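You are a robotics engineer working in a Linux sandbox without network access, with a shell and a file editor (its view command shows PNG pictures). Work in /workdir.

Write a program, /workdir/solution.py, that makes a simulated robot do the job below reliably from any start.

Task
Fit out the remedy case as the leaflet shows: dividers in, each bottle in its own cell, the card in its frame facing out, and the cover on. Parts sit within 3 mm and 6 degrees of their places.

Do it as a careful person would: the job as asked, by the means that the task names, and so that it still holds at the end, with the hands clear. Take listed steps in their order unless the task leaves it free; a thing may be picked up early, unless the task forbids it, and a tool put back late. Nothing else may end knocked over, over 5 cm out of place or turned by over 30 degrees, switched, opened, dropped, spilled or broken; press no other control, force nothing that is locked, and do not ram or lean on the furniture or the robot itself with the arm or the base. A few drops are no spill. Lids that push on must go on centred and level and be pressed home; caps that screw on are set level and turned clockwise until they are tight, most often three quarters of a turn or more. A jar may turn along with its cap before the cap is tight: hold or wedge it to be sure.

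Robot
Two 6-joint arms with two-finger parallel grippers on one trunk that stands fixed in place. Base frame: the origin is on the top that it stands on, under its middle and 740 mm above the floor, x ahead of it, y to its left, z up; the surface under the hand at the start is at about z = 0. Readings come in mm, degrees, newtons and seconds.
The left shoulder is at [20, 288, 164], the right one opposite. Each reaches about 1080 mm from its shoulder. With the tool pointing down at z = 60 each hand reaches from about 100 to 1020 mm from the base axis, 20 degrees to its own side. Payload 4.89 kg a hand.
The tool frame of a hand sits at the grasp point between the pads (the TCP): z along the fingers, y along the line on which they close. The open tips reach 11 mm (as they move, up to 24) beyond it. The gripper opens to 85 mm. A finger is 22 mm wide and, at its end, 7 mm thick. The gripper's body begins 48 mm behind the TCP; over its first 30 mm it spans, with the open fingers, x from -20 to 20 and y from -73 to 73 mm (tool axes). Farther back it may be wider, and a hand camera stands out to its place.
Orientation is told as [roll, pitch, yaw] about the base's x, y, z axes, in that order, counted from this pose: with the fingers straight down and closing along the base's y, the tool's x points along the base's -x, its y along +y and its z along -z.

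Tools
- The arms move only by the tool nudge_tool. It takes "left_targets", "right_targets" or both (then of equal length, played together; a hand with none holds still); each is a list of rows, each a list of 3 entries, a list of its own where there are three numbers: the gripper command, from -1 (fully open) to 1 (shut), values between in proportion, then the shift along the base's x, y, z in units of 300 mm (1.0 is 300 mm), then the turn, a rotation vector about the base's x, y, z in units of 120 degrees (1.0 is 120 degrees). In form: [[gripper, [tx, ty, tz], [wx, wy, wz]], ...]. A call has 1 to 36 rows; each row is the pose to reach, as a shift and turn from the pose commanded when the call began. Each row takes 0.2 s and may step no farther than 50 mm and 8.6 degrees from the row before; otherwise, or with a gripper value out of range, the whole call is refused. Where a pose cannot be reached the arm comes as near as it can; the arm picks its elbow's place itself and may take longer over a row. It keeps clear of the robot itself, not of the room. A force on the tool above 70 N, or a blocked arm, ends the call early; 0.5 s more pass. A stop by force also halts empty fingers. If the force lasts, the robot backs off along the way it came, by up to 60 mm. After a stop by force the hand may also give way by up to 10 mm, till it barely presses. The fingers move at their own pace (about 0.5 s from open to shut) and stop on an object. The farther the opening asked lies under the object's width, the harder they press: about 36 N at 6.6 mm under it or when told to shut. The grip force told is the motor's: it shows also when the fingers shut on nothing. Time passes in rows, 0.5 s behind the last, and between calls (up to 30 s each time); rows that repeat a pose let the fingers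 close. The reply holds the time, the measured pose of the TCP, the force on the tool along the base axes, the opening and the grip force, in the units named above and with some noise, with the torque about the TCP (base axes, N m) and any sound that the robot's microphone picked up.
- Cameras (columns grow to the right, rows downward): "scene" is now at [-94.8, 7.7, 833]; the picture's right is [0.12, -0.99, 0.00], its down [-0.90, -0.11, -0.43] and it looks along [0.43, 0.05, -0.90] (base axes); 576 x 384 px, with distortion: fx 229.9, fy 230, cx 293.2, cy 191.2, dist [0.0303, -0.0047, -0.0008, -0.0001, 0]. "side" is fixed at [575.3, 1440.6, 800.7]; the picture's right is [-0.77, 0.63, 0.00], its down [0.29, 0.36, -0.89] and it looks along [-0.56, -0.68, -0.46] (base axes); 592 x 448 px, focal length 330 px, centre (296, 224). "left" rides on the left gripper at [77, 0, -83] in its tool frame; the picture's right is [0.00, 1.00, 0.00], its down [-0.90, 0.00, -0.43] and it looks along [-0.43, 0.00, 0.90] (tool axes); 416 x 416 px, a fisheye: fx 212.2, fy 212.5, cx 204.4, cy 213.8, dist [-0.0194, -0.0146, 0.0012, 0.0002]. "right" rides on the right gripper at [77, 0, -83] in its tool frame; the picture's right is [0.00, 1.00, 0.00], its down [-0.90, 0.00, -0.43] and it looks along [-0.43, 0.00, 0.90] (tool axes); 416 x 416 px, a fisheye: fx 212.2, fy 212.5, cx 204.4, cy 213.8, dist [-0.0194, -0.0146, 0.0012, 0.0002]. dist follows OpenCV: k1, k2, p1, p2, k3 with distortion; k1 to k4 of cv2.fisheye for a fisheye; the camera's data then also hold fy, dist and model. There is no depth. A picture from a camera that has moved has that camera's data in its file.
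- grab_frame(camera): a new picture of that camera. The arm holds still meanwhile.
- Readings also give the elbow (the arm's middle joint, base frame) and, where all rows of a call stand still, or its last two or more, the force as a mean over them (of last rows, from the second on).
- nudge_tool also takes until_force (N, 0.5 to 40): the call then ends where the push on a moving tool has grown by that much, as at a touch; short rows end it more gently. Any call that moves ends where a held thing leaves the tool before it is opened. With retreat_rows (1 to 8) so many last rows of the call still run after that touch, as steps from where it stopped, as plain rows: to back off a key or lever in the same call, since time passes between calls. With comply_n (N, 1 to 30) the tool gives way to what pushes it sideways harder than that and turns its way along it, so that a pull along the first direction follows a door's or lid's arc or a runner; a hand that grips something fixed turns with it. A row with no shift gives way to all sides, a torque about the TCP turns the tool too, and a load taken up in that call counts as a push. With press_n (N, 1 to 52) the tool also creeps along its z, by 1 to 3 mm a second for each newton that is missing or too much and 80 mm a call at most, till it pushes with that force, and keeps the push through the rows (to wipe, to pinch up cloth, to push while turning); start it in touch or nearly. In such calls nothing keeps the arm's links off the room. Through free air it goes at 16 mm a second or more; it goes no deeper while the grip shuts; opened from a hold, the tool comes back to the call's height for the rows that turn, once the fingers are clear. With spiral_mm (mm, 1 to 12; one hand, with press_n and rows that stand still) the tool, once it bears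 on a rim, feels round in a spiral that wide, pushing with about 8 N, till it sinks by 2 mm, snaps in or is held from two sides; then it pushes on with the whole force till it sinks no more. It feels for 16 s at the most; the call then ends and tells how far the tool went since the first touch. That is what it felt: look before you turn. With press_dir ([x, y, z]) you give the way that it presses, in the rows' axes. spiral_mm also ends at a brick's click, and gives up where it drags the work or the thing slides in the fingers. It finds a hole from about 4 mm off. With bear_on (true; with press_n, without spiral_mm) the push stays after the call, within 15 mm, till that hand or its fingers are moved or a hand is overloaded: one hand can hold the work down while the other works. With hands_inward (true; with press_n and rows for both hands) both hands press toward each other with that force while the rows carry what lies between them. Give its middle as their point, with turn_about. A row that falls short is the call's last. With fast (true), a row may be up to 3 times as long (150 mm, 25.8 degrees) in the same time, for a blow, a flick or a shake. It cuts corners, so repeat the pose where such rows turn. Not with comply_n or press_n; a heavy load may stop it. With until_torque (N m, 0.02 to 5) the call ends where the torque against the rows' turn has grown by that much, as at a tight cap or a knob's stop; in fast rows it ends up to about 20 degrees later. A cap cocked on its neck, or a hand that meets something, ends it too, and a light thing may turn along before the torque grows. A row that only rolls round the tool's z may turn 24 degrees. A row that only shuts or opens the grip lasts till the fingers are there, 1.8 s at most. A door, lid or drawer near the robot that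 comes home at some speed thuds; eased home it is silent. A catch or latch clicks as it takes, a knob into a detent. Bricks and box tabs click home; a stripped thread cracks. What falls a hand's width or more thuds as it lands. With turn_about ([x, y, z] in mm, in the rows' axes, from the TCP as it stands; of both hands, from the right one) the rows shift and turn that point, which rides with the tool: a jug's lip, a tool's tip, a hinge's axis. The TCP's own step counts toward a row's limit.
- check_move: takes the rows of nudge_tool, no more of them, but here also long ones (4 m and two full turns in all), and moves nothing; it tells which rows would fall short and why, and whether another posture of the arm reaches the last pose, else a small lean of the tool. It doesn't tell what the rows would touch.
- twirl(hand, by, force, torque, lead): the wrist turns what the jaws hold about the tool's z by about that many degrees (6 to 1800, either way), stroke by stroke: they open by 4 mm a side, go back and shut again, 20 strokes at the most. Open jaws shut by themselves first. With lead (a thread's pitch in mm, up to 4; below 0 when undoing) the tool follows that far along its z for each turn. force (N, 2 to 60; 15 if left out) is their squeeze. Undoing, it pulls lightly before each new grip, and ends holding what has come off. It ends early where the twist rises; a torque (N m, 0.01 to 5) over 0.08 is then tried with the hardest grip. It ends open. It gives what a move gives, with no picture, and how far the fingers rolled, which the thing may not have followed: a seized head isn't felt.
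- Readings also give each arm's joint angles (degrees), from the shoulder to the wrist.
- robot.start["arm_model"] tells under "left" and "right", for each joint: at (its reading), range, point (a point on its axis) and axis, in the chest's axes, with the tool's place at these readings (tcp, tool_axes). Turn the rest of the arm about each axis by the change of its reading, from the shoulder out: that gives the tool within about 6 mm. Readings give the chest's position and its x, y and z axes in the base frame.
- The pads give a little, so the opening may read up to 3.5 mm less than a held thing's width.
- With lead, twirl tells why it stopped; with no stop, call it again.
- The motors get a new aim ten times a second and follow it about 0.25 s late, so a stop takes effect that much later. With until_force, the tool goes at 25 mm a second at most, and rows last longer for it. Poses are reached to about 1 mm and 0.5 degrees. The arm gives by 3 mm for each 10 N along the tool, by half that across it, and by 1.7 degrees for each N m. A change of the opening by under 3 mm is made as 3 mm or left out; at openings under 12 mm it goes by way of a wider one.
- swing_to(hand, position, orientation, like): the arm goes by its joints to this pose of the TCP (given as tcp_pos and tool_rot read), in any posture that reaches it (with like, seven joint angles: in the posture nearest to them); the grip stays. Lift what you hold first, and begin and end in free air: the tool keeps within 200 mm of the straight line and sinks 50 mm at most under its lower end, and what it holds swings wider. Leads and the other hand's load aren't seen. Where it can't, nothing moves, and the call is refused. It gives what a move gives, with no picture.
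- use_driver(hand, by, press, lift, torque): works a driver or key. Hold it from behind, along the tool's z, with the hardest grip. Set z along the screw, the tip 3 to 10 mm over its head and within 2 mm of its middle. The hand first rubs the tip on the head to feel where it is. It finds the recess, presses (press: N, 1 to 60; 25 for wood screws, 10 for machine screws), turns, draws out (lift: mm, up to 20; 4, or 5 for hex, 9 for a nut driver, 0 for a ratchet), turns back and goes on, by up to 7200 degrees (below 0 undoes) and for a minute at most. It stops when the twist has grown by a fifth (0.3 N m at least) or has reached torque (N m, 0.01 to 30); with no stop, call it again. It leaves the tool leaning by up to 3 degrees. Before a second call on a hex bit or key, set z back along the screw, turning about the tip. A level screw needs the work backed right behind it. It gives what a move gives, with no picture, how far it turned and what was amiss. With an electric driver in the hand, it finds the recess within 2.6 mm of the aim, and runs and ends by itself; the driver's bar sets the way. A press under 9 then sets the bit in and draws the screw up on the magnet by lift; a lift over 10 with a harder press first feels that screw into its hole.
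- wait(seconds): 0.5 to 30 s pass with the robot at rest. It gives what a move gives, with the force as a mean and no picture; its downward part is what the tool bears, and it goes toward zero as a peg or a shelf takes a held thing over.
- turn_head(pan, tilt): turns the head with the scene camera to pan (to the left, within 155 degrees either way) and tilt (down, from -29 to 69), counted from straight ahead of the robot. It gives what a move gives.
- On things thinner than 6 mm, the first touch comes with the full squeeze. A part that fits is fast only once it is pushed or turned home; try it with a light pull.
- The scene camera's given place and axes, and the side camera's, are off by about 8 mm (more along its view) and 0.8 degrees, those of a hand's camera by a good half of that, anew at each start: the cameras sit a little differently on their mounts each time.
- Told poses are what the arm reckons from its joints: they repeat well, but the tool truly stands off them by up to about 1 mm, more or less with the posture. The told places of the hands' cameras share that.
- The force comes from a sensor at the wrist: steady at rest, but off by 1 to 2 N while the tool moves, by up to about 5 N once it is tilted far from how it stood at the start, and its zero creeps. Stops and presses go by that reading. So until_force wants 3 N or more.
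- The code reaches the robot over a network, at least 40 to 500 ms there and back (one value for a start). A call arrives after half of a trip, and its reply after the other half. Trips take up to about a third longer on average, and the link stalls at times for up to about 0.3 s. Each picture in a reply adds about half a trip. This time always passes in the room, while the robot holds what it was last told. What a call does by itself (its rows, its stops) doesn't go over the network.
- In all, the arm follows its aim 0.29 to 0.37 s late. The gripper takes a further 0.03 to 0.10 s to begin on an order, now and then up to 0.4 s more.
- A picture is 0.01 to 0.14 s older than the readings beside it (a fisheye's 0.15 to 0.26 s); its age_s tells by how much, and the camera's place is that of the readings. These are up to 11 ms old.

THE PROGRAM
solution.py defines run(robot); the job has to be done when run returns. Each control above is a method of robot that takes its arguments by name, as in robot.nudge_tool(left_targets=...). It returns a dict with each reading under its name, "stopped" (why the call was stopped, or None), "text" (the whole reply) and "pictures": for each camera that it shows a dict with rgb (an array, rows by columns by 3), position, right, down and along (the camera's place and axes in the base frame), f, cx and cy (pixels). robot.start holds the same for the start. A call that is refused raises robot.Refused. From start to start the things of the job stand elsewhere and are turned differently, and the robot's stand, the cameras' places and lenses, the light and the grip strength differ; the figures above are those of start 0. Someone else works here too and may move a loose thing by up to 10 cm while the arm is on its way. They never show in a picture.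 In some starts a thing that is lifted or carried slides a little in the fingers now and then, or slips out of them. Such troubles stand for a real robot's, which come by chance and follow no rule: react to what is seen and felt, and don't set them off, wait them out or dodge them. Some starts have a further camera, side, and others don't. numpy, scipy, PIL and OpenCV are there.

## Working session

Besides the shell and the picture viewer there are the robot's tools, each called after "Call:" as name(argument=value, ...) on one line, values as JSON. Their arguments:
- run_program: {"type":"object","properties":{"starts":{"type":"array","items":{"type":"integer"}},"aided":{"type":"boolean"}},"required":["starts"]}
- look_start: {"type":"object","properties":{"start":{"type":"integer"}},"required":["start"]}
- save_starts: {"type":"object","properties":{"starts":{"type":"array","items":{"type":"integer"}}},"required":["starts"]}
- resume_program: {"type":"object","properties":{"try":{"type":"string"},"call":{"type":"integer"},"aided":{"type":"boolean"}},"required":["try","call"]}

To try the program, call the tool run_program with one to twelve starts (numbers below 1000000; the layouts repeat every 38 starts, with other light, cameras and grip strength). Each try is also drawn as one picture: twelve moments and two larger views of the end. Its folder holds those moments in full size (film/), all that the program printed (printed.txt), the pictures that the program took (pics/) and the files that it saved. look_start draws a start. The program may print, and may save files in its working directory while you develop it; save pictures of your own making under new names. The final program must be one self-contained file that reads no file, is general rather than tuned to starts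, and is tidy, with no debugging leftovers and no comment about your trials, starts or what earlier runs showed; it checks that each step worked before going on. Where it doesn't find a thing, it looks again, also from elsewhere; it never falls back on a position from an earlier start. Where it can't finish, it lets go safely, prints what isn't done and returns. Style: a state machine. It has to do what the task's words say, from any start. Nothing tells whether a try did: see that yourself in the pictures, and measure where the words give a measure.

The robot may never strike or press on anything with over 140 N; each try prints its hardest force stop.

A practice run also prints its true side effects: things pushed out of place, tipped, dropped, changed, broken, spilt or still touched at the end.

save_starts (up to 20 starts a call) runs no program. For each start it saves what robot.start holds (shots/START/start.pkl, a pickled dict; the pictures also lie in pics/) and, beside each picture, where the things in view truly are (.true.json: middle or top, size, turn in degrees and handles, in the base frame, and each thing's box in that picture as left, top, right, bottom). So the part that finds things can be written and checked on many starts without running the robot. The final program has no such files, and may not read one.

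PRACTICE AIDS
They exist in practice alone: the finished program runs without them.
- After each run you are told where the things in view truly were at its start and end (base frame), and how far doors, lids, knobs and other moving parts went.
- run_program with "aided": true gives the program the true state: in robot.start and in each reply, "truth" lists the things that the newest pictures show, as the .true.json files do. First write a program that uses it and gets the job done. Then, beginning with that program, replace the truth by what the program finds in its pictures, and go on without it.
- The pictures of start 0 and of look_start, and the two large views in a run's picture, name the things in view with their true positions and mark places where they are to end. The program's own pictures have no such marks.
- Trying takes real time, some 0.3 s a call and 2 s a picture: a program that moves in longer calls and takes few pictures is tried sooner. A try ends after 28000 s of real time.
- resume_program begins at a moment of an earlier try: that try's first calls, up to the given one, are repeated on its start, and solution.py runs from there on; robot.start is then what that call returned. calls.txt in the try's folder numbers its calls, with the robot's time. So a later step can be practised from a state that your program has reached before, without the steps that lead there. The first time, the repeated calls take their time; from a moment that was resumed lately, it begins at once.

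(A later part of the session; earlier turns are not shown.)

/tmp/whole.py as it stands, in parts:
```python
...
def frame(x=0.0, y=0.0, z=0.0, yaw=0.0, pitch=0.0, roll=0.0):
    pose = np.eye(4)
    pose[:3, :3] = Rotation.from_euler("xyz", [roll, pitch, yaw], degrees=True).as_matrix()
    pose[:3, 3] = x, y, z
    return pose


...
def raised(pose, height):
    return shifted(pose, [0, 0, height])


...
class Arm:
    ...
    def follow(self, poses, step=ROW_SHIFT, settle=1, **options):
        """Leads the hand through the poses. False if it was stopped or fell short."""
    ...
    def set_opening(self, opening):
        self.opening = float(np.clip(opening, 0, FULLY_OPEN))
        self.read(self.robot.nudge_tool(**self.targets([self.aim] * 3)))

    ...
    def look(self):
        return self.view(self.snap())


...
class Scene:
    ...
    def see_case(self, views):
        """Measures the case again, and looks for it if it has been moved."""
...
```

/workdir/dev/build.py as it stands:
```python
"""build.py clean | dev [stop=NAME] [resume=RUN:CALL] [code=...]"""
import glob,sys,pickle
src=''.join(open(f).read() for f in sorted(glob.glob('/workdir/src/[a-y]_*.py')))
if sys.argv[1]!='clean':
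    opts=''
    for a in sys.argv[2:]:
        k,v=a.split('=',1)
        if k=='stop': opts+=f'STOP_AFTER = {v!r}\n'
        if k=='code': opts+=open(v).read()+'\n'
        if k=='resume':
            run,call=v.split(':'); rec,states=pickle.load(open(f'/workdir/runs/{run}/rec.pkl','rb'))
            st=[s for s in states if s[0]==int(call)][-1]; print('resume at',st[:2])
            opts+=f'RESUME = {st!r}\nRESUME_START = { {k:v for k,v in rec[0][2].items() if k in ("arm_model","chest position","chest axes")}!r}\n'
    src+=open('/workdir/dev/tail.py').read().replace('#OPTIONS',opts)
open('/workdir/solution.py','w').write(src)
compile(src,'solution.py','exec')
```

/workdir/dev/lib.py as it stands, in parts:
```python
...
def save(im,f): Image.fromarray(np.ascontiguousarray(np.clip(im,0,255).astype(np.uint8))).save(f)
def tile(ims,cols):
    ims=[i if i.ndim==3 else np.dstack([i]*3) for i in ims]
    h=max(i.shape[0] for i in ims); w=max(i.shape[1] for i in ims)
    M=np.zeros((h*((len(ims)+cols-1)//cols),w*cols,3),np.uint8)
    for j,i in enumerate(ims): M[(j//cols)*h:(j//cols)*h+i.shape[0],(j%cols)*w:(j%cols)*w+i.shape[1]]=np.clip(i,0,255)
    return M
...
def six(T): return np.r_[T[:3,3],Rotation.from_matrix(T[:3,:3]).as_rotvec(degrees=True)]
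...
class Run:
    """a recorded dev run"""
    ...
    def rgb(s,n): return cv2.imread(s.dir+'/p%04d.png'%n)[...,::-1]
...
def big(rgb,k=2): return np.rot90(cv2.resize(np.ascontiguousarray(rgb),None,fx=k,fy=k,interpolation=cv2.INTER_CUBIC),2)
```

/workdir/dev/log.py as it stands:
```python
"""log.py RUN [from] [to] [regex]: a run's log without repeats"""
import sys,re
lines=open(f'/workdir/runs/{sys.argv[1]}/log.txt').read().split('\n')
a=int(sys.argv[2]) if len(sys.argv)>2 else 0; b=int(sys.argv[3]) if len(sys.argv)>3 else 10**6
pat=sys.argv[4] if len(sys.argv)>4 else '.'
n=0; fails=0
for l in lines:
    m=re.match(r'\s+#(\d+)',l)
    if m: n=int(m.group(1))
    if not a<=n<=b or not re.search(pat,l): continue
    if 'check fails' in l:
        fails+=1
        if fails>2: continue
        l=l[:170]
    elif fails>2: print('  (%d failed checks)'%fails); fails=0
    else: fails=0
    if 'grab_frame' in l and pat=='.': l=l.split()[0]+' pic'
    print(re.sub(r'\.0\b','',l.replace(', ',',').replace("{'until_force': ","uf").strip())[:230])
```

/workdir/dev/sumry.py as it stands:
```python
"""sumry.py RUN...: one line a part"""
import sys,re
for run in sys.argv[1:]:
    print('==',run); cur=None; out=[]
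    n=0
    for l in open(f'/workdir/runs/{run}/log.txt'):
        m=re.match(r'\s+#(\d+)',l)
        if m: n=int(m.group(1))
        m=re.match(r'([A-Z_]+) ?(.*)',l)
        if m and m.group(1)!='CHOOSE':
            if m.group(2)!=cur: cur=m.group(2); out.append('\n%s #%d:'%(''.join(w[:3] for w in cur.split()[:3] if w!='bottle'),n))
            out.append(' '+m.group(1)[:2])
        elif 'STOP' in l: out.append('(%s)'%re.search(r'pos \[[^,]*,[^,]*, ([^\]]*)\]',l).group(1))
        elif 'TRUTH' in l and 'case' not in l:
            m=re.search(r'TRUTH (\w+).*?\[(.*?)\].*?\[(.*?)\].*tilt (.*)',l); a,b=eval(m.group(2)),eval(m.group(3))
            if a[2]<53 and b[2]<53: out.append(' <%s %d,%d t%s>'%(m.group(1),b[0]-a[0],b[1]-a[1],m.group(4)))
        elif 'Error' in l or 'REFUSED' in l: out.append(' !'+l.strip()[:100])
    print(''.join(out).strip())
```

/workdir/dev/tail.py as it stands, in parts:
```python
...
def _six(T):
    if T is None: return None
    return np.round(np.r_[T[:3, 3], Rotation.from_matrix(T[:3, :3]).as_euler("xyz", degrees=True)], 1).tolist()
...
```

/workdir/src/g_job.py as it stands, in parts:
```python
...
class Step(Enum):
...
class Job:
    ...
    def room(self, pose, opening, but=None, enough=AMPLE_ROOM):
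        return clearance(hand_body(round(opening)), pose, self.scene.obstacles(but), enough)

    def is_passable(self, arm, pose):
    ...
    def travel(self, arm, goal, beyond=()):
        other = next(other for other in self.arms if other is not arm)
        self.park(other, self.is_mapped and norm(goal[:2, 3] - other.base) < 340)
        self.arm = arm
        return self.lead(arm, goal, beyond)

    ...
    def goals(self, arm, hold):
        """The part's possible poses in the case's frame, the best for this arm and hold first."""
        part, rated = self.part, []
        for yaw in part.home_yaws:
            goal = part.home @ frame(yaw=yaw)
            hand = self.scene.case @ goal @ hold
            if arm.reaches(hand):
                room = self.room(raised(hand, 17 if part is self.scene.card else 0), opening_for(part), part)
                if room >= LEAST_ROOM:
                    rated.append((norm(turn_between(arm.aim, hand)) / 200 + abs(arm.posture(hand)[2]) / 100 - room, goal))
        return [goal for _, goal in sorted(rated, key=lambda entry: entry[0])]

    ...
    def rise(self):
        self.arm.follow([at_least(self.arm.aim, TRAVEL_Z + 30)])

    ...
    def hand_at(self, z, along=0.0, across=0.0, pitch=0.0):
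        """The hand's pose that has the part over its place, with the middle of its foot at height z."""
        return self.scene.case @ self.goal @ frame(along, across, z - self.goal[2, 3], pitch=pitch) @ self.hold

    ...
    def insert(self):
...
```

```bash
cd /workdir; python3 dev/sumry.py 015_start0 015_start5; python3 dev/log.py 015_start0 72 | grep -v "fit see_rack" | cut -c1-150 | head -70
```

```text
== 015_start0
#0: SU
londiv1 #48: AP GR CA IN(89.1)(49.1) RE CH
londiv2 #74: AP GR CA IN CA IN CA IN CA IN GI FI
== 015_start5
#0: SU
londiv1 #48: AP GR CA IN(89.2)(49.4) RE CH
londiv2 #74: AP GR CA IN(89.3)(49.2) RE CH
shodiv1 #100: AP GR CA IN(88.5)(48.6) RE CH
shodiv2 #126: AP GR CA IN(91.6)(53.2) RE CH
shodiv3 #152: AP GR CA IN(89.0)(49.3) RE CH
reddro #178: AP GR CA IN(92.4) RE CH
yeldro #195: AP GR CA IN(92.7) RE CH
bludro #214: AP GR CA IN(93.0) RE CH
gredro #231: AP GR CA IN(93.0) RE CH
grespr #248: AP GR CA IN(95.4) RE CH
yelspr #265: AP GR CA IN(95.1) RE CH
redspr #282: AP GR CA IN(95.1) RE CH
bluspr #303: AP GR CA IN(94.8) RE CH
blupil #320: AP GR CA IN(87.1) RE CH
grepil #337: AP GR CA IN(87.0) RE CH
yelpil #354: AP GR CA IN(88.8) RE CH
redpil #429: AP GR CA(118.2) SE AP GR CA IN(86.5) RE CH
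car #485: AP GR CA IN(90.0) CA GI FI
#72 148s l rows 3  pos [283.2,45.8,49.1] rot [0.1,-0.3,-85.6] F [0.1,0,0.3] T [0.01,0.01,0.01] w 16.8
#73 150s l rows 5  pos [283.6,45.3,160] rot [0.1,-0.3,-85.6] F [-0.2,0.3,-0.5] T [-0.04,-0.02,-0.01] w 16.8
CHECK long divider 1
#74 pic
fit see_case q 0.83 n 488 at [260.9,43.8,0,0,0,-86.1] moved [0.6,0,0,0,0,-0.1]
fit check q 0.95 n 110 at [282.8,45.1,8,0,0,-86.1] moved [0.2,-0.1,0,0,0,-0]
CHOOSE
APPROACH long divider 2
#76 154s l rows 9  pos [298,279.6,159.5] rot [-0.2,0,-90] F [0.2,-0.8,-0.4] T [0.12,0.01,0] w 16.8
#77 155s l rows 3  pos [298,279.6,159.6] rot [-0.2,0.1,-90] F [0,-0.7,-0.6] T [0.11,-0.01,0.01] w 20.7
#78 pic
fit see_part q 0.98 n 111 at [298.1,278.9,6,0,0,-90.2] moved [0.1,0.1,0,0,0,0]
GRASP long divider 2
#79 158s l rows 5  pos [297.5,278.9,70.1] rot [-0.1,0.2,-90.5] F [0.1,-0.5,0.3] T [0.06,0,0.01] w 20.7
#80 160s l rows 6 uf6} pos [298.1,278.7,47.5] rot [0,0.2,-90.5] F [-0.1,-0.3,0.3] T [0.03,-0.01,0.02] w 20.7
#81 162s l rows 3  pos [298.1,278.7,47.6] rot [0,0.1,-89.9] F [0,-0.1,0.5] T [0.02,-0.01,0.01] w 3.9
#82 pic
held long divider [-1.3,-0.1,-25.6] tilt 0
fit see_hold q 0.77 n 114 at [298.1,279.4,6,-0,0.1,-90.2] moved [-0.6,-0,0,0,0,-0.3]
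CARRY long divider 2
#83 163s l rows 3  pos [297.9,278.8,87.1] rot [0,0.1,-90] F [0,-0.2,-0.7] T [0.03,-0.02,-0.01] w 3.9
#85 167s l rows 12  pos [239.9,27.7,105.9] rot [0,-0.1,-85.8] F [0.1,-0.5,0.5] T [0.08,0.01,0.02] w 3.9
#86 pic
held long divider [-1.3,0.2,-25.9] tilt 0
fit see_hold q 0.82 n 114 at [239.9,30.2,66.4,0,-0.3,-86.3] moved [-2,0.1,2.1,0,-0.2,-0.2]
fit see_case q 0.88 n 646 at [261.6,43.8,0,0,0,-86.1] moved [0.1,0.6,0,0,0,0]
INSERT long divider 2
#87 169s l rows 2  pos [248.9,40.8,99.8] rot [0,-0.1,-85.8] F [-0.1,-1,-0.2] T [0.14,-0.03,0] w 3.9
#88 173s l rows 18 uf14} pos [249.6,39.9,77.4] rot [-0.1,-0.3,-85.4] F [-0.7,-0.7,5.4] T [-0.09,-0.09,-0.01] w 3.9
CARRY long divider 2
#89 175s l rows 3  pos [249,40.3,115.7] rot [-0.1,0.2,-85.4] F [-0.1,0.1,-0.8] T [-0.03,-0.02,0] w 3.9
#91 177s l rows 6  pos [240.5,25.8,103.7] rot [-0.1,0.2,-85.4] F [0,-1,0] T [0.14,-0.02,0] w 3.9
#92 pic
held long divider [-0.1,-0.4,-25.7] tilt 8
fit see_hold q 0.72 n 110 at [239.7,30.7,67.5,-0.1,-0.5,-85.9] moved [-2.2,-0.5,3.3,-0,-0.6,0]
fit see_case q 0.89 n 635 at [261,44.9,0,0,0,-86] moved [-1.2,-0.5,0,0,0,0]
INSERT long divider 2
#93 179s l rows 2  pos [249,38.5,96] rot [-0.1,0.7,-85.4] F [-0.4,-1,0] T [0.15,-0.07,0] w 3.9
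#94 183s l rows 17 uf14} pos [249,38.7,73] rot [-0.1,0.3,-85.4] F [0.6,0.6,3.2] T [-0.15,0.06,0.02] w 3.9
CARRY long divider 2
#95 184s l rows 3  pos [248.7,39,112.1] rot [-0.1,0.7,-85.4] F [-0.3,-0.7,-0.6] T [0.11,-0.06,0] w 3.9
#97 187s l rows 6  pos [241.1,23.9,100.3] rot [0.1,0.9,-85.9] F [0.5,-0.7,0] T [0.1,0.06,0.01] w 3.9
#98 pic
held long divider [0.3,-0.1,-25.3] tilt 11
fit see_hold q 0.74 n 106 at [240.3,29.9,64.9,0.1,0.1,-86.5] moved [-0.6,-0,0.8,0,-0,-0.1]
fit see_case q 0.88 n 641 at [261.1,44.7,0,0,0,-86] moved [0.2,0.1,0,0,0,-0]
INSERT long divider 2
#99 189s l rows 2  pos [248.7,38.1,95.3] rot [0.1,0.9,-85.4] F [0,-0.7,-0.4] T [0.1,0,0] w 3.9
#100 193s l rows 17 uf14} pos [249.4,38,72] rot [0.1,0.5,-85.4] F [0,0.5,3.3] T [-0.14,-0.02,0.01] w 3.9
CARRY long divider 2
#101 194s l rows 3  pos [249.5,38.2,111.1] rot [0.1,0.9,-85.4] F [-0.3,-0.3,-0.4] T [0.05,-0.06,-0.01] w 3.9
#103 197s l rows 6  pos [241.4,22.8,99.3] rot [0.1,0.9,-85.4] F [-0.7,-0.7,0.1] T [0.11,-0.1,0] w 3.9
#104 pic
held long divider [0.2,0.6,-25.3] tilt 12
fit see_hold q 0.72 n 104 at [240.6,28.4,65.4,0.1,-0.2,-86] moved [0.4,0,1.5,0,-0.3,-0]
fit see_case q 0.88 n 641 at [260.9,44.7,0,0,0,-86] moved [-0.1,-0.2,0,0,0,-0]
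INSERT long divider 2
#105 199s l rows 2  pos [248.7,38.3,93.4] rot [0.1,0.9,-85.4] F [-0.2,-1.2,0.1] T [0.17,-0.05,0.01] w 3.9
#106 203s l rows 17 uf14} pos [248.6,38,71.1] rot [0.1,0.5,-85.4] F [-0.4,0.7,3.2] T [-0.14,-0.06,0.01] w 3.9
GIVE_UP long divider 2
FINISH long divider 2
```

View /workdir/runs/015_start5/film.png

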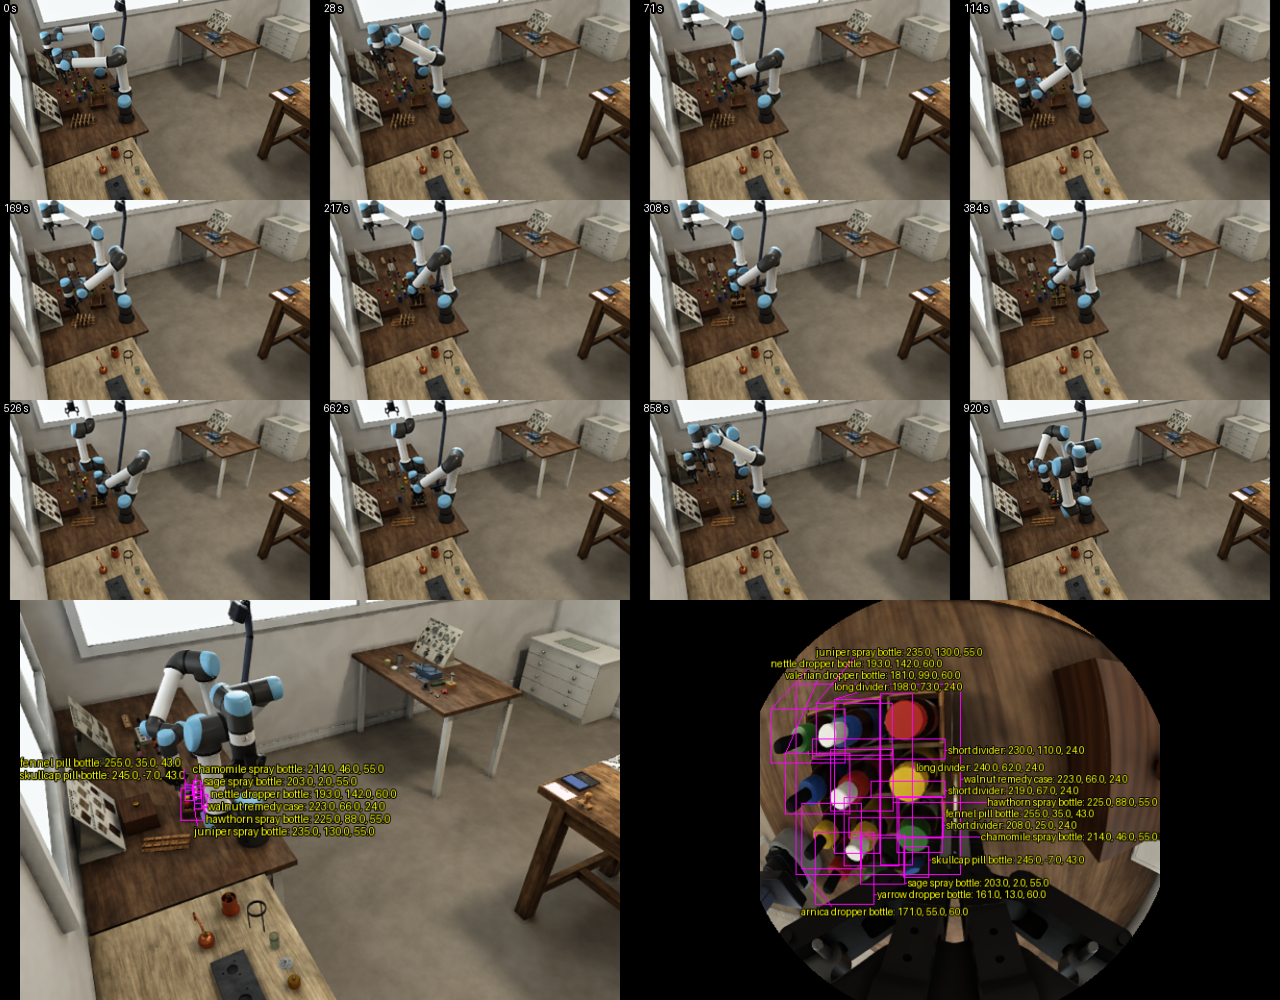

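```bash
cd /workdir; python3 dev/log.py 015_start5 137 152 | cut -c1-130; python3 dev/log.py 015_start5 364 445 | grep -v "pic$"| cut -c1-150 | head -60
```

```text
#137 299s l rows 17  pos [248.9,103.6,105.7] rot [0,0.1,-14.2] F [-0.3,0.8,0.6] T [-0.1,-0.02,0.02] w 4
#138 pic
held short divider [-1.9,-0.1,-29.7] tilt 0
fit see_hold q 0.65 n 119 at [248,103.8,61.5,-0,-0.2,165.7] moved [0.7,0.2,-3,-0,-0.1,0.1]
fit see_case q 0.92 n 815 at [223.8,65,0,0,0,75.5] moved [0.2,0.2,0,0,0,-0.1]
INSERT short divider 2
#139 301s l rows 2  pos [233.8,98.5,104.4] rot [-0.2,-0.3,-14.2] F [0.6,0.9,0.1] T [-0.12,0.12,-0.01] w 4
#140 305s l rows 18 uf14} pos [234.3,98.2,91.6] rot [-0.1,-0.7,-14.1] F [2,-0.1,1.2] T [-0.12,0,0.01] w 4 STOP stopped in row 15 (
#141 306s l rows 4 uf35} pos [233.9,98.5,91.6] rot [0,-0.6,-14.5] F [1.1,0.9,10.4] T [-0.17,-0.21,0.04] w 4
#142 308s l rows 2  pos [231.9,99.7,96.5] rot [0,-0.1,-14.6] F [0.6,1,-0.4] T [-0.15,0.1,-0.01] w 4
#143 309s l rows 2  pos [235.3,107.6,96.7] rot [0.3,-0.6,-14.6] F [-0.2,0.2,-0.1] T [-0.02,-0.03,0] w 4
#144 pic
held short divider [-0.7,0.2,-29.7] tilt 1
fit see_hold q 0.62 n 121 at [234.7,107.8,53.1,-0.3,0,165.4] moved [0.3,0.1,0,0,0,0.1]
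fit see_case q 0.81 n 787 at [222.1,65.9,0,0,0,76.1] moved [0.4,1.9,0,0,0,0.5]
#145 312s l rows 2  pos [232.9,108.2,96.3] rot [0.3,-2.7,-14.1] F [0.7,1,0.5] T [-0.12,0.13,-0.03] w 4
#146 320s l rows 36 uf8} pos [232.7,108.2,83.6] rot [0,-3.1,-13.8] F [-0.3,0.6,-0.2] T [-0.15,0.01,0.03] w 4
#147 325s l rows 22 uf8} pos [231.5,109,78.5] rot [-0.2,-0.7,-13.9] F [0.6,1.4,-0.2] T [-0.15,-0.02,0.01] w 4
#148 326s l rows 2  pos [231.3,108.9,79.6] rot [-0.2,-0.6,-13.9] F [0,1.3,-0.2] T [-0.18,0.04,0.01] w 4
#149 332s l rows 26 uf14} pos [231.9,109.5,53.2] rot [-0.3,-0.5,-13.9] F [0.9,-1.2,1.4] T [-0.13,0.11,0] w 4 STOP stopped in row 2
RELEASE short divider 2
#150 334s l rows 3  pos [232.2,110.4,52.1] rot [0.2,-0.7,-13.9] F [0.3,0.3,0.5] T [-0.05,0.04,-0.01] w 16.8
#151 336s l rows 5  pos [231.8,110.9,159] rot [0.2,-0.7,-13.9] F [0.3,0.9,-0.2] T [-0.12,0.08,-0.01] w 16.8
CHECK short divider 2
#152 pic
fit see_case q 0.82 n 912 at [221.4,65.9,0,0,0,75.9] moved [-0.1,-1.4,0,0,0,-0.2]
fit check q 0.90 n 100 at [232.1,108.9,8,0,0,165.9] moved [0.1,-0.3,0,0,0,0]
CHOOSE
APPROACH short divider 3
#364 check fails: left hand would fall short: row 10,11,12,13 (row 10: the arm would meet the other arm; short by 19 mm and 1 degrees; no clear postur
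#365 check fails: left hand would fall short: row 10,11,12,13 (row 10: the arm would meet the other arm; short by 27 mm and 1 degrees; no clear postur
  (23 failed checks)
#388 748s l rows 17  pos [450.6,286.5,599.5] rot [0.3,-0.1,0.1] F [0,0.9,-0.6] T [-0.13,0.02,-0.02] w 38.4
#389 check fails: right hand would fall short: row 20 (row 20: the arm would meet the robot's body; short by 31 mm and 0 degrees; no clear posture rea
#390 check fails: right hand would fall short: row 20 (row 20: the arm would meet the robot's body; short by 31 mm and 0 degrees; no clear posture rea
  (24 failed checks)
#414 766s r rows 24  pos [250.2,-357.2,160.2] rot [-0.1,9.8,0.3] F [0.3,-0.1,-0.6] T [0.06,0.04,-0.01] w 85.2
#415 768s r rows 3  pos [250.2,-357.1,160.1] rot [-0.1,9.8,0.3] F [0.6,-0.1,-0.6] T [0.05,0.08,-0.01] w 41.6
fit see_bottle q 0.51 n 68 at [247.9,-357.1,0,0,0,0] moved [0.3,-0.3,0,0,0,0]
cpu 7.2
GRASP yellow pill bottle
#417 771s r rows 4  pos [250.5,-357.1,102.6] rot [-0.1,9.8,0.2] F [0.7,0.4,0.8] T [-0.02,0.07,0.01] w 41.6
#418 773s r rows 6 uf6} pos [250.3,-357.1,79.8] rot [0,9.9,0.2] F [0.2,0,0.5] T [0.03,0.01,-0.01] w 41.6
#419 775s r rows 3  pos [250.4,-357,80.1] rot [0,9.9,0.2] F [0.8,-0.7,0.9] T [0.13,0.09,-0.02] w 26.8
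held skullcap pill  [2.3,350,-37.3] tilt 0
fit see_hold q 0.43 n 87 at [248.2,-357.1,-0,0,-0.1,0.2] moved [0.5,-0.1,0,0,0,0]
CARRY yellow pill bottle
#421 777s r rows 3  pos [250,-356.9,119.6] rot [0,10,0.2] F [0.9,-0.2,-1] T [0.07,0.12,-0.02] w 26.8
#423 782s r rows 20  pos [270.1,78.7,210] rot [0.2,10.1,30.5] F [-0.1,-0.6,-0.7] T [0.13,-0.02,-0.03] w 26.8
held hawthorn spray [-6.4,30.3,-158.7] tilt 0
fit see_hold q 0.68 n 88 at [266.9,77.2,127.1,0.2,2.5,30.5] moved [-1,0.2,-2.8,0,2.4,0]
fit see_case q 0.82 n 729 at [219.6,67.4,0,0,0,75.5] moved [0.1,0.2,0,0,0,0]
INSERT yellow pill bottle
#425 785s r rows 2  pos [267.8,77.3,203.4] rot [-0.1,7.5,30.4] F [-0.7,0,0.2] T [0.05,-0.11,-0.01] w 26.8
#426 792s r rows 33 uf3.5} pos [267.3,78,88.8] rot [-0.1,7.6,30.4] F [0.4,-0.3,0.6] T [0.1,0.07,-0.01] w 26.8 STOP stopped in row 32 (right hand): the
RELEASE yellow pill bottle
#427 794s r rows 3  pos [267.3,78,88.8] rot [-0.1,7.6,30.4] F [0.7,-0.5,0.2] T [0.11,0.09,-0.01] w 38.4
#428 796s r rows 5  pos [267,78.1,160.2] rot [-0.1,7.6,30.4] F [0.5,0.1,-0.4] T [0.03,0.08,-0.02] w 38.4
CHECK yellow pill bottle
fit see_case q 0.74 n 798 at [219.5,67.5,0,0,0,75.5] moved [0.1,0.1,0,0,0,-0]
fit check q 0.49 n 68 at [268.1,78.5,8,0,0,30.5] moved [0.7,0.3,0,0,0,0]
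CHOOSE
APPROACH red pill bottle
#431 801s r rows 15  pos [541.2,-273.9,160.1] rot [-0.1,-0.1,0.3] F [0.1,-0.2,0] T [0.05,-0.01,-0.01] w 38.4
#432 803s r rows 3  pos [541.1,-273.8,160] rot [-0.1,-0.1,0.3] F [0,-0.5,0.1] T [0.08,-0.01,-0.01] w 42.4
fit see_bottle q 0.78 n 83 at [542.7,-274.1,0,0,0,0] moved [1.5,0.1,0,0,0,0]
GRASP red pill bottle
#434 805s r rows 4  pos [542.8,-274.3,100] rot [-0.1,0,0.3] F [1,0.2,0.5] T [0,0.13,0.01] w 42.4
#435 808s r rows 6 uf6} pos [542.7,-274.4,78.7] rot [-0.1,-0.1,0.3] F [0.2,-0.4,-0.2] T [0.07,0,-0.01] w 42.4
#436 809s r rows 3  pos [542.6,-274.4,78.9] rot [-0.1,-0.1,0.1] F [0.8,-0.8,0.7] T [0.15,0.09,-0.01] w 26.4
held skullcap pill  [-297.2,268,-34.9] tilt 0
fit see_hold q 0.64 n 98 at [542.7,-274.4,-0,-0.1,-0.1,0.1] moved [0,0.1,0,0,0,-0]
CARRY red pill bottle
#438 812s r rows 3  pos [542.9,-274.5,118.2] rot [-0.1,-0.1,0.1] F [-0.3,-0.5,-0.4] T [0.1,-0.04,-0.01] w 0 STOP stopped in row 3 (right hand): the he
#439 814s r rows 3  pos [542.9,-274.5,118] rot [-0.1,-0.1,0.1] F [0.1,-0.1,-0.4] T [0.03,0,0] w 42
#440 815s r rows 2  pos [542.8,-274.4,160] rot [-0.1,-0.1,0.1] F [-0.3,0,-0.7] T [0.03,-0.05,-0.02] w 42
CHOOSE
SEARCH red pill bottle
#442 819s r rows 15  pos [449.5,-286.2,599.5] rot [-0.1,-0.1,0.1] F [0.6,-0.7,-0.2] T [0.12,0.07,0] w 42
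#444 823s l rows 11  pos [330.4,280.5,329.6] rot [0.3,10,0.1] F [0.4,1.5,-0.4] T [-0.19,0.11,0.05] w 38.4
```

```bash
cd /workdir; python3 dev/log.py 015_start5 485 | grep -v "pic$"| cut -c1-200 | head -50; python3 dev/log.py 015_start5 178 195 | cut -c1-130
```

```text
fit see_case q 0.75 n 746 at [219.2,67.8,0,0,0,75.6] moved [0.3,0.1,0,0,0,0]
fit check q 0.36 n 76 at [278.9,121.2,8,0,0,30.6] moved [0.8,0.1,0,0,0,-0]
CHOOSE
APPROACH card
#487 892s l rows 19  pos [165.9,818.5,599.9] rot [0.2,-0.1,94.2] F [1,0.7,0.5] T [-0.09,0.18,0] w 38.4
#489 896s r rows 9  pos [340.8,310,159.6] rot [0.4,0.1,70] F [0.4,0.1,-1] T [0.02,0.04,0] w 38
#490 898s r rows 3  pos [340.7,310,159.6] rot [0.4,0.1,70] F [0.7,-0.4,-0.4] T [0.09,0.1,-0.01] w 18
fit see_rack q 0.97 n 32 at [441.7,272.3,0,0,0,-110] moved [1.1,-0.5,0,0,0,0.2]
fit see_part q 0.97 n 32 at [340.3,309.2,6,0,0,-110] moved [-0,-0,0,0,0,0]
GRASP card
#492 900s r rows 5  pos [340.1,308.8,79.5] rot [-0.1,0.2,70] F [-0.3,-1.1,0.3] T [0.2,-0.06,0] w 18
#493 902s r rows 5 uf6} pos [340.2,309.1,60.1] rot [-0.1,0.2,70] F [0.7,-0.2,-0.5] T [0.06,0.09,-0.01] w 18
#494 904s r rows 3  pos [340.3,309.1,60.3] rot [-0.1,0.2,70] F [0.9,-0.3,0.1] T [0.08,0.1,0] w 1.6
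held juniper spray  [-204.3,37.7,-5.9] tilt 0
fit see_hold q 0.81 n 65 at [340.2,308.6,6,0.1,-0.2,-110.2] moved [0.3,-0,0,0,0,-0.2]
CARRY card
#496 906s r rows 3  pos [340.2,308.9,100.4] rot [-0.1,0.2,70] F [0.6,-0.9,-0.2] T [0.16,0.06,-0.01] w 1.6
#498 913s r rows 29  pos [294.4,48,118.3] rot [0.4,-0.1,-104] F [0.1,-0.4,-0.2] T [0.08,-0.02,0.01] w 1.6
held fennel pill bo [22,-35.6,-75.1] tilt 0
fit see_hold q 0.70 n 68 at [294.5,47.2,65,-0.4,0.1,75.9] moved [-0.9,0.1,1,0,0,0.1]
fit see_case q 0.64 n 436 at [219.4,67.7,0,0,0,75.6] moved [-0.1,-0.2,0,0,0,0.1]
INSERT card
#500 916s r rows 2  pos [294.1,48.8,96.8] rot [-0.1,0,-103.9] F [0.4,-0.6,0] T [0.12,0.04,-0.01] w 1.6
#501 918s r rows 21 uf3} pos [295.4,49.2,90] rot [-0.1,0,-104.4] F [-0.2,-0.6,0] T [0.11,-0.07,-0.01] w 1.6 STOP stopped in row 8 (right hand): the force on the tool changed by as much as was asked; t
CARRY card
#502 920s r rows 3  pos [295,48.7,129.8] rot [-0.1,0,-104.4] F [0.2,-0.2,0] T [0.08,0.01,-0.02] w 1.6
GIVE_UP card
FINISH card
#178 pic
fit see_case q 0.90 n 878 at [220.2,66.6,0,0,0,75.6] moved [-0,-0.5,0,0,0,-0.3]
fit check q 0.95 n 95 at [209.1,24,8,0,0,165.6] moved [0.2,-0,0,0,0,0]
CHOOSE
APPROACH red dropper bottle
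#180 400s l rows 12  pos [485.8,-151.4,159.6] rot [0.3,0,-44.7] F [0.7,1.1,-0.1] T [-0.14,0.12,-0.02] w 16.8
#181 401s l rows 3  pos [485.7,-151.5,159.6] rot [0.3,0,-45.2] F [0.7,0.9,-0.3] T [-0.12,0.12,-0.01] w 38.8
#182 pic
fit see_bottle q 0.71 n 95 at [486.3,-151.8,0,0,0,0] moved [0.4,-1.3,0,0,0,0]
GRASP red dropper bottle
#183 404s l rows 3  pos [486.5,-151.9,134.8] rot [0.3,0,-45.2] F [0.1,1.3,0.2] T [-0.17,0.05,0.01] w 38.8
#184 407s l rows 12 uf6} pos [486.2,-152,84.1] rot [-0.2,-0.1,-45.2] F [0.3,1.1,-0.4] T [-0.16,0.08,0] w 38.8
#185 409s l rows 3  pos [486.2,-152,84.3] rot [-0.2,-0.1,-45.2] F [0.1,0.9,0.7] T [-0.11,0.06,0] w 23.6
#186 pic
held yarrow dropper [-1.6,-0,-32.3] tilt 0
fit see_hold q 0.50 n 107 at [486.2,-152,-0,-0.2,-0.1,-45.2] moved [-0.2,0.3,-0,0,0,-0]
CARRY red dropper bottle
#187 411s l rows 3  pos [486.1,-151.5,124.5] rot [-0.2,-0.1,-45.2] F [-0.3,0.6,-0.8] T [-0.09,-0.04,-0.04] w 23.6
#189 415s l rows 14  pos [161,12.9,213.8] rot [0,-0.1,-59.1] F [0.9,0.5,-1.6] T [-0.07,0.14,-0.01] w 23.6
TRUTH yarrow dropper bottle [485,-151,92] yaw 78 -> [161,14,181] yaw 64 tilt 1
#190 pic
held yarrow dropper [-1,0.6,-32.8] tilt 1
fit see_hold q 0.61 n 102 at [160.3,14.3,130.9,0,1.1,-59.1] moved [-1.6,-0.2,1.4,-0,1.2,0]
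fit see_case q 0.86 n 963 at [219.7,66.4,0,0,0,75.6] moved [-0.3,0.4,0,0,0,-0.1]
INSERT red dropper bottle
#191 418s l rows 2  pos [160.1,13.3,202.9] rot [0.1,-1.2,-59.6] F [0.4,1.1,-1.1] T [-0.16,0.08,0.02] w 23.6
#192 424s l rows 33 uf3.5} pos [160.7,13.2,92.4] rot [0.1,-1.2,-59.6] F [-0.1,1,0.2] T [-0.11,0.03,0] w 23.6 STOP stopped in row 2
RELEASE red dropper bottle
#193 426s l rows 3  pos [160.6,13.2,92.3] rot [0.1,-1.2,-59.6] F [0.1,1,0.1] T [-0.15,0.03,0.01] w 35.2
#194 428s l rows 4  pos [160.6,13.4,160.1] rot [0.1,-1.2,-59.6] F [0.3,0.6,-0.5] T [-0.09,0.05,-0.03] w 35.2
CHECK red dropper bottle
#195 pic
fit see_case q 0.86 n 954 at [220.1,66.3,0,0,0,75.7] moved [0,-0.5,0,0,0,0.1]
fit check q 0.61 n 89 at [162.4,12.2,8,0,0,-59.3] moved [1.5,0.5,0,0,0,-0]
CHOOSE
APPROACH yellow dropper bottle
```

```bash
cd /workdir; cat > /tmp/t.py <<'E'
import sys; sys.path.insert(0,'/workdir/dev')
from lib import *
r=Run('015_start5')
a=big(r.rgb(499),3); b=big(r.rgb(495),3)
save(tile([a[150:850,330:930],b[150:850,330:930]],2),'v/card1.png')
job=r.job(503)
print(job.goals(job.arm,job.hold), six(job.hold))
hand=job.scene.case@job.part.home@job.hold
print(job.room(raised(hand,17),18,job.part), job.is_passable(job.arm,job.arm.pose))
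E
python3 /tmp/t.py
```

```text
[] [   0.62   -0.09   53.34    0.01   -0.   -179.89]
2.3365354452907283 True
```

View /workdir/v/card1.png

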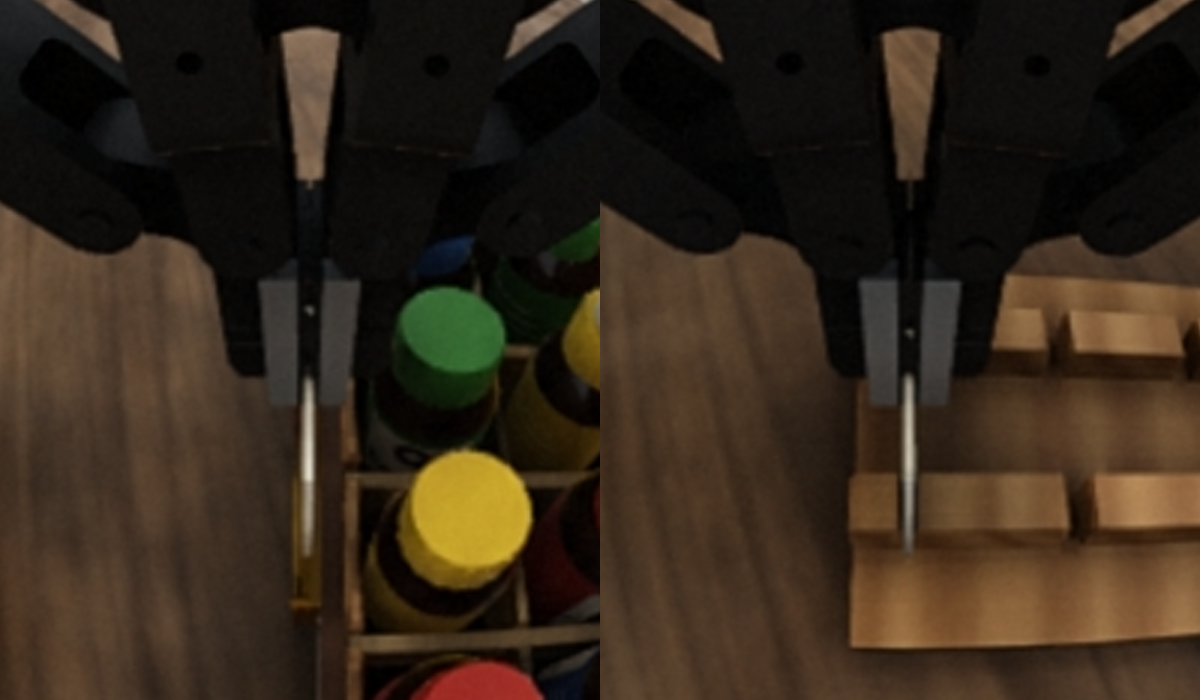

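```bash
cd /workdir; cat > /tmp/exp.py <<'E'
_insert = Job.insert
def _probe(self):
    if self.part.kind != "card": return _insert(self)
    arm = self.arm
    def where(): return (inv(self.scene.case) @ arm.pose @ inv(self.hold))
    def poke(along, across, end=27):
        arm.follow([self.hand_at(46, along, across)], settle=2); arm.follow([self.hand_at(41, along, across)], settle=1)
        a = where()
        arm.follow([self.hand_at(end, along, across)], 1.0, until_force=3)
        b = where(); print("%.1f %.1f|%.1f %.1f %.1f" % (a[0, 3], a[1, 3], b[0, 3], b[1, 3], b[2, 3]), end="; ")
        arm.follow([raised(arm.aim, 46 - b[2, 3])])
        return b[2, 3] < end + 3
    ok = [y for y in np.arange(-3, 3.1, 0.6) if poke(0, y)]
    y = np.mean(ok) if ok else 0
    print()
    okx = [x for x in np.arange(-3, 3.1, 1) if poke(x, y)]
    x = np.mean(okx) if okx else 0
    print()
    arm.follow([self.hand_at(46, x, y)], settle=2); arm.look(); self.scene.see_case([arm.look()])
    arm.follow([self.hand_at(20, x, y)], 1.0, until_force=3); print(_six(where()))
    arm.set_opening(14); self.holding = False; self.rise()
    self.part.pose = self.scene.case @ self.goal
    for T in (frame(0, -77, 150, 90) @ frame(0, 0), frame(0, -100, 75, 90, -10), frame(0, -115, 50, 90, -25)):
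        if arm.follow([self.scene.case @ T]) if False else self.travel(arm, self.scene.case @ T): arm.look()
    self.rise()
    return Step.CHECK
Job.insert = _probe
E
sed -i 's/17 if part is self.scene.card else 0), opening_for(part), part)/17 if part is self.scene.card else 0), opening_for(part) - 4, part)/' src/g_job.py
python3 dev/build.py dev code=/tmp/exp.py resume=015_start5:495; tail -3 runs/015_start5/calls.txt | cut -c1-200; sed -n 495,497p runs/015_start5/calls.txt | cut -c1-100
```

```text
resume at (495, 'carry')
500 915.8 s nudge_tool
501 918.2 s nudge_tool
502 919.8 s nudge_tool
495 904.2 s grab_frame
496 906.1 s nudge_tool
497 906.6 s check_move
```

Call:
resume_program(try="015_start5", call=495, aided=true)

```text
start 5: the program ran to its end; ended at 1108 s after 113 calls; force stops 0; side effects: none; picture: runs/016_start5/film.png
truly, at the start (base frame, mm): walnut remedy case middle [230.0, 67.0, 24.0], turned 76.0 degrees; long divider middle [475.0, 261.0, 22.0], turned -110.0 degrees; long divider middle [509.0, 249.0, 22.0], turned -110.0 degrees; short divider middle [374.0, 298.0, 22.0], turned -110.0 degrees; short divider middle [408.0, 286.0, 22.0], turned -110.0 degrees; short divider middle [442.0, 273.0, 22.0], turned -110.0 degrees; yarrow dropper bottle middle [486.0, -151.0, 52.0], turned 78.0 degrees; arnica dropper bottle middle [119.0, -88.0, 52.0], turned -101.0 degrees; valerian dropper bottle middle [245.0, -221.0, 52.0], turned -56.0 degrees; nettle dropper bottle middle [239.0, -110.0, 52.0], turned 104.0 degrees; sage spray bottle middle [378.0, -276.0, 47.0], turned -10.0 degrees; chamomile spray bottle middle [429.0, -140.0, 47.0], turned -79.0 degrees; hawthorn spray bottle middle [279.0, -302.0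, 47.0], turned -89.0 degrees; juniper spray bottle middle [315.0, -80.0, 47.0], turned -4.0 degrees; skullcap pill bottle middle [380.0, -39.0, 35.0], turned -12.0 degrees; fennel pill bottle middle [318.0, -194.0, 35.0], turned 145.0 degrees
truly, at the end (base frame, mm): walnut remedy case middle [223.0, 66.0, 24.0], turned 76.0 degrees; long divider middle [240.0, 62.0, 24.0], turned -104.0 degrees; long divider middle [198.0, 73.0, 24.0], turned -104.0 degrees; short divider middle [208.0, 25.0, 24.0], turned 166.0 degrees; short divider middle [230.0, 110.0, 24.0], turned 166.0 degrees; short divider middle [219.0, 67.0, 24.0], turned 166.0 degrees; yarrow dropper bottle middle [161.0, 13.0, 60.0], turned 64.0 degrees; arnica dropper bottle middle [171.0, 55.0, 60.0], turned -101.0 degrees; valerian dropper bottle middle [181.0, 99.0, 60.0], turned -70.0 degrees; nettle dropper bottle middle [193.0, 142.0, 60.0], turned 90.0 degrees; sage spray bottle middle [203.0, 2.0, 55.0], turned 4.0 degrees; chamomile spray bottle middle [214.0, 46.0, 55.0], turned -4.0 degrees; hawthorn spray bottle middle [225.0, 89.0, 55.0], turned -163.0 degrees; juniper spray bottle middle [235.0, 130.0, 55.0], turned -19.0 degrees; skullcap pill bottle middle [245.0, -7.0, 43.0], turned -11.0 degrees; fennel pill bottle middle [255.0, 35.0, 43.0], turned 145.0 degrees
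-0.1 -80.6|0.0 -80.6 37.0; -0.0 -80.3|-0.0 -80.3 37.0; -0.0 -79.6|0.2 -79.6 36.8; -0.4 -79.5|-0.2 -79.5 37.1; -0.3 -77.5|0.1 -77.5 36.9; -0.5 -77.7|0.4 -78.2 27.2; 0.3 -77.1|0.4 -77.3 36.8; -1.0 -76.1|-0.1 -76.0 37.2; 0.1 -76.1|0.3 -76.1 37.0; 0.5 -74.9|0.1 -74.9 36.9; -0.2 -74.7|-0.1 -74.7 41.0; 
-2.7 -77.2|-2.5 -77.1 36.9; -2.4 -78.4|-1.7 -77.6 37.3; -1.2 -77.0|-0.6 -77.6 37.1; 0.4 -77.5|0.3 -77.6 37.0; 0.7 -77.7|0.4 -77.7 35.6; 2.2 -76.9|2.4 -77.5 36.9; 2.5 -77.9|2.7 -77.6 37.2; 
[0.3, -78.2, 20.1, -0.4, -0.2, 0.1]
calls 608 real 334 cpu 6 tries 1111111111111111311
```

```bash
cd /workdir; python3 dev/log.py 016_start5 572 | grep -v "pic$" | cut -c1-170; ls runs/016_start5/p*.png
```

```text
#572 1036s r rows 3  pos [295.5,49.2,98.4] rot [0.3,0.2,-104.4] F [0.4,-0.6,0] T [0.14,0.05,0.01] w 1.6
held fennel pill bo [24,-36,-55.1] tilt 0
held fennel pill bo [24,-36,-55.1] tilt 0
fit see_case q 0.67 n 366 at [219.3,67.8,0,0,0,75.6] moved [0,0.3,0,0,0,-0.1]
#575 1044s r rows 27 uf3} pos [295.1,49.1,73.3] rot [0.4,0.2,-104.3] F [1.3,-0.7,0.4] T [0.11,0.05,0.03] w 1.6
#576 1046s r rows 3  pos [295.1,49.1,73.2] rot [0.4,0.2,-104.8] F [1.1,-0.5,0.6] T [0.12,0.13,0.02] w 14
#577 1048s r rows 3  pos [294.9,48.8,160.4] rot [0.4,0.2,-104.8] F [0.4,-0.6,0.2] T [0.11,0.04,-0.01] w 14
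#579 1056s r rows 36  pos [294.3,49.2,153.5] rot [-0.1,-0.2,151] F [0.9,-0.1,-0.1] T [0.06,0.11,0.01] w 14
#580 1058s r rows 4  pos [294.4,49.2,149.3] rot [-0.1,-0.2,165.7] F [0.4,-0.1,0.9] T [0.05,0.02,0] w 14
#583 1061s r rows 6  pos [315.9,43.6,74.8] rot [-0.1,-10.1,165.7] F [1.1,-0.3,0.1] T [0.09,0.14,-0.01] w 14
#586 1065s r rows 8  pos [330.8,39.3,50.3] rot [-0.2,-25.3,165.7] F [2.3,0.2,0.1] T [0.01,0.29,0.08] w 14
#588 1067s r rows 4  pos [330.7,39.1,160.1] rot [-0.2,-25.2,165.7] F [2.2,-0.5,-0.3] T [0.11,0.32,0.01] w 14
CHECK card
fit see_case q 0.72 n 421 at [219.2,68.5,0,0,0,75.4] moved [0.6,0.2,0,0,0,-0.2]
fit check q 0.55 n 52 at [291.7,47.7,4,0,0,75.4] moved [-1.9,2.3,0,0,0,-0]
CHOOSE
APPROACH cover
#591 1074s r rows 22  pos [499,51.5,159.6] rot [-0.3,0,30.2] F [-0.4,0,-0.5] T [0.04,-0.07,-0.01] w 14
#592 1076s r rows 3  pos [498.9,51.6,159.6] rot [-0.3,0,30.2] F [-0.2,-0.1,-0.5] T [0.04,-0.04,-0.01] w 48.8
fit find_cover q 0.57 n 185 at [498.7,51.3,0,0,0,90] moved [0.1,-0,0,0,0,-3]
fit find_cover q 0.58 n 183 at [498.7,51.3,0,0,0,90] moved [0.1,-0,0,0,0,0]
fit find_cover q 0.58 n 183 at [498.7,51.3,0,0,0,90] moved [0.1,-0,0,0,0,3]
GRASP cover
#594 1078s r rows 3  pos [498.9,51.1,133.5] rot [-0.3,0,30.2] F [0.7,-0.8,0.2] T [0.19,0.06,0.01] w 48.8
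#595 1081s r rows 6 uf6} pos [499,51.3,108.6] rot [0.1,0.3,30.2] F [0.3,-0.8,0] T [0.17,0,0.02] w 48.8
#596 1082s r rows 3  pos [498.9,51.2,108.9] rot [0.1,0.2,30.2] F [0.4,0.1,0.5] T [0.02,-0.12,0.07] w 25.6
held fennel pill bo [-218.7,108.6,-66.9] tilt 0
fit see_hold q 0.57 n 159 at [498.4,50.8,0,0.2,0,90] moved [-0.3,0.1,0,0,0,-0.2]
CARRY cover
#598 1085s r rows 3  pos [498.6,51.3,148.9] rot [0.1,0.2,30.2] F [0.3,-0.5,-2.9] T [0.13,0.01,-0.01] w 25.6
#600 1088s r rows 10  pos [334.5,101.1,238.5] rot [0.2,0,15.6] F [0.5,-0.6,-3.1] T [0.15,0.04,-0.03] w 25.6
held juniper spray  [-88.1,54,-183.7] tilt 0
fit see_hold q 0.57 n 159 at [334.5,101.5,129.6,0.1,-0.2,75.2] moved [0.4,-0.2,0,0,0,-0.2]
fit see_case q 0.78 n 300 at [219.2,68.1,0,0,0,75.6] moved [-0.4,-0.1,0,0,0,0.2]
INSERT cover
#602 1091s r rows 4  pos [219,67.8,229.1] rot [-0.1,0,16.1] F [0.7,-0.1,-2.5] T [0.06,0.08,0] w 25.6
#603 1098s r rows 31 uf8} pos [219.4,67.8,148.7] rot [0.1,0,16.1] F [1.4,-0.5,-2.5] T [0.15,0.03,0.02] w 25.6 STOP stopped in row 31 (right hand): the force on the tool c
RELEASE cover
#604 1100s r rows 3  pos [219.5,67.8,148.7] rot [0.1,0,16.1] F [0.5,-0.1,-0.1] T [0.06,0.06,0.01] w 44.8
#605 1102s r rows 4  pos [219.4,67.8,173.9] rot [0.1,0,16.1] F [-0.4,-0.6,-0.1] T [0.15,-0.09,0] w 44.8
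CHECK cover
fit check q 0.51 n 179 at [219,67.8,40,0,0,75.6] moved [-0.3,0.1,0,0,0,-0]
CHOOSE
FINISH
#608 1107s r rows 19  pos [449.6,-286.1,599.5] rot [0,0.2,0] F [0.8,-0.4,0.1] T [0.11,0.11,-0.03] w 44.8
runs/016_start5/p0499.png
runs/016_start5/p0573.png
runs/016_start5/p0574.png
runs/016_start5/p0581.png
runs/016_start5/p0584.png
runs/016_start5/p0587.png
runs/016_start5/p0589.png
runs/016_start5/p0593.png
runs/016_start5/p0597.png
runs/016_start5/p0601.png
runs/016_start5/p0606.png
```

View /workdir/runs/016_start5/film.png

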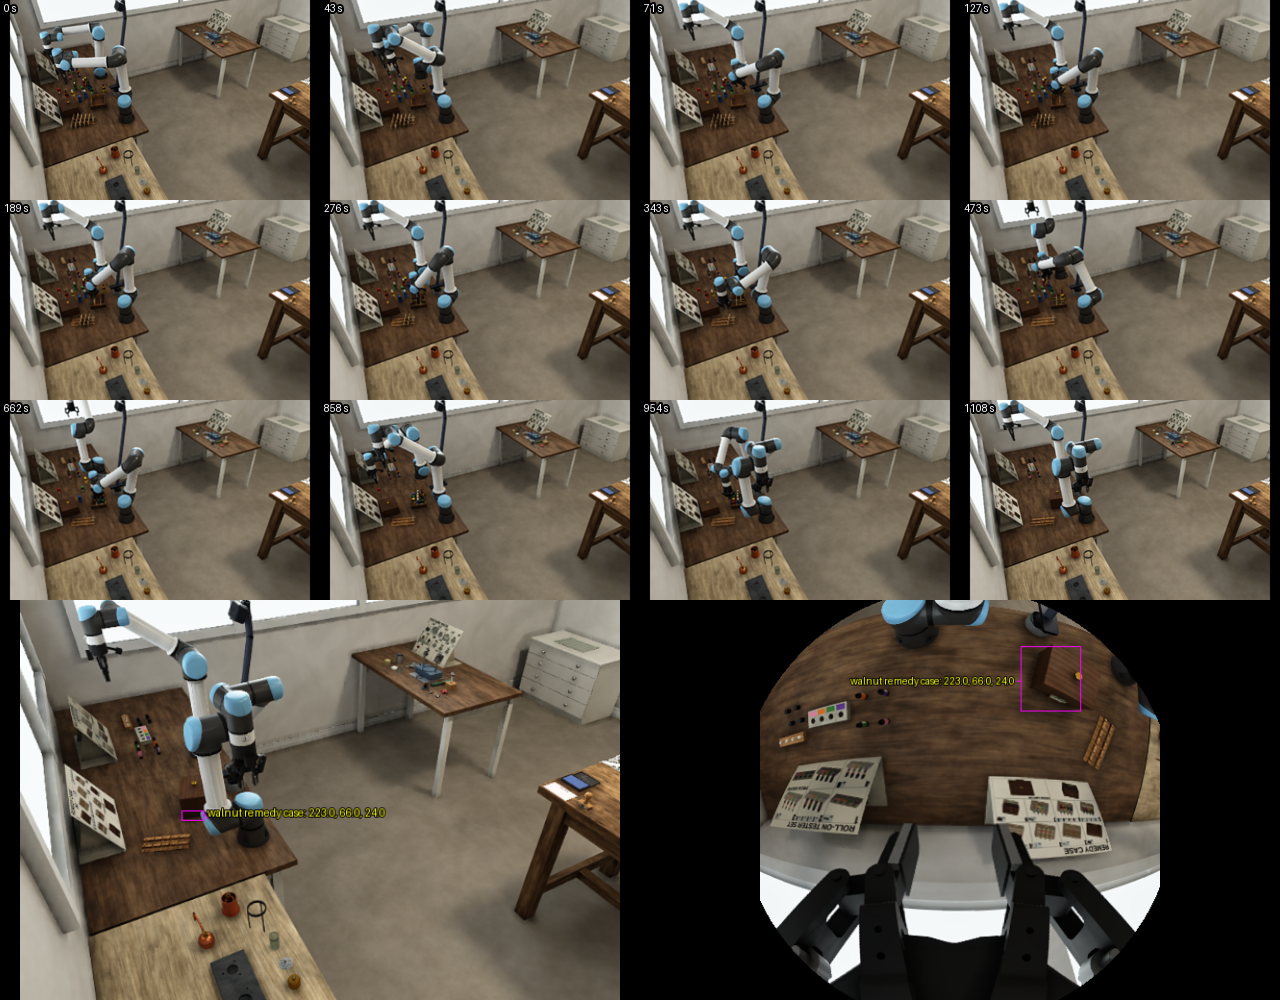

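```bash
cd /workdir; cat > /tmp/t.py <<'E'
import sys; sys.path.insert(0,'/workdir/dev')
from lib import *
ims=[big(cv2.imread(f'runs/016_start5/p0{n}.png')[...,::-1],4)[500:1250,480:1180] for n in (584,587)]
save(tile(ims,2)*1.5,'v/card2.png')
E
python3 /tmp/t.py
```

```text
(no output)
```

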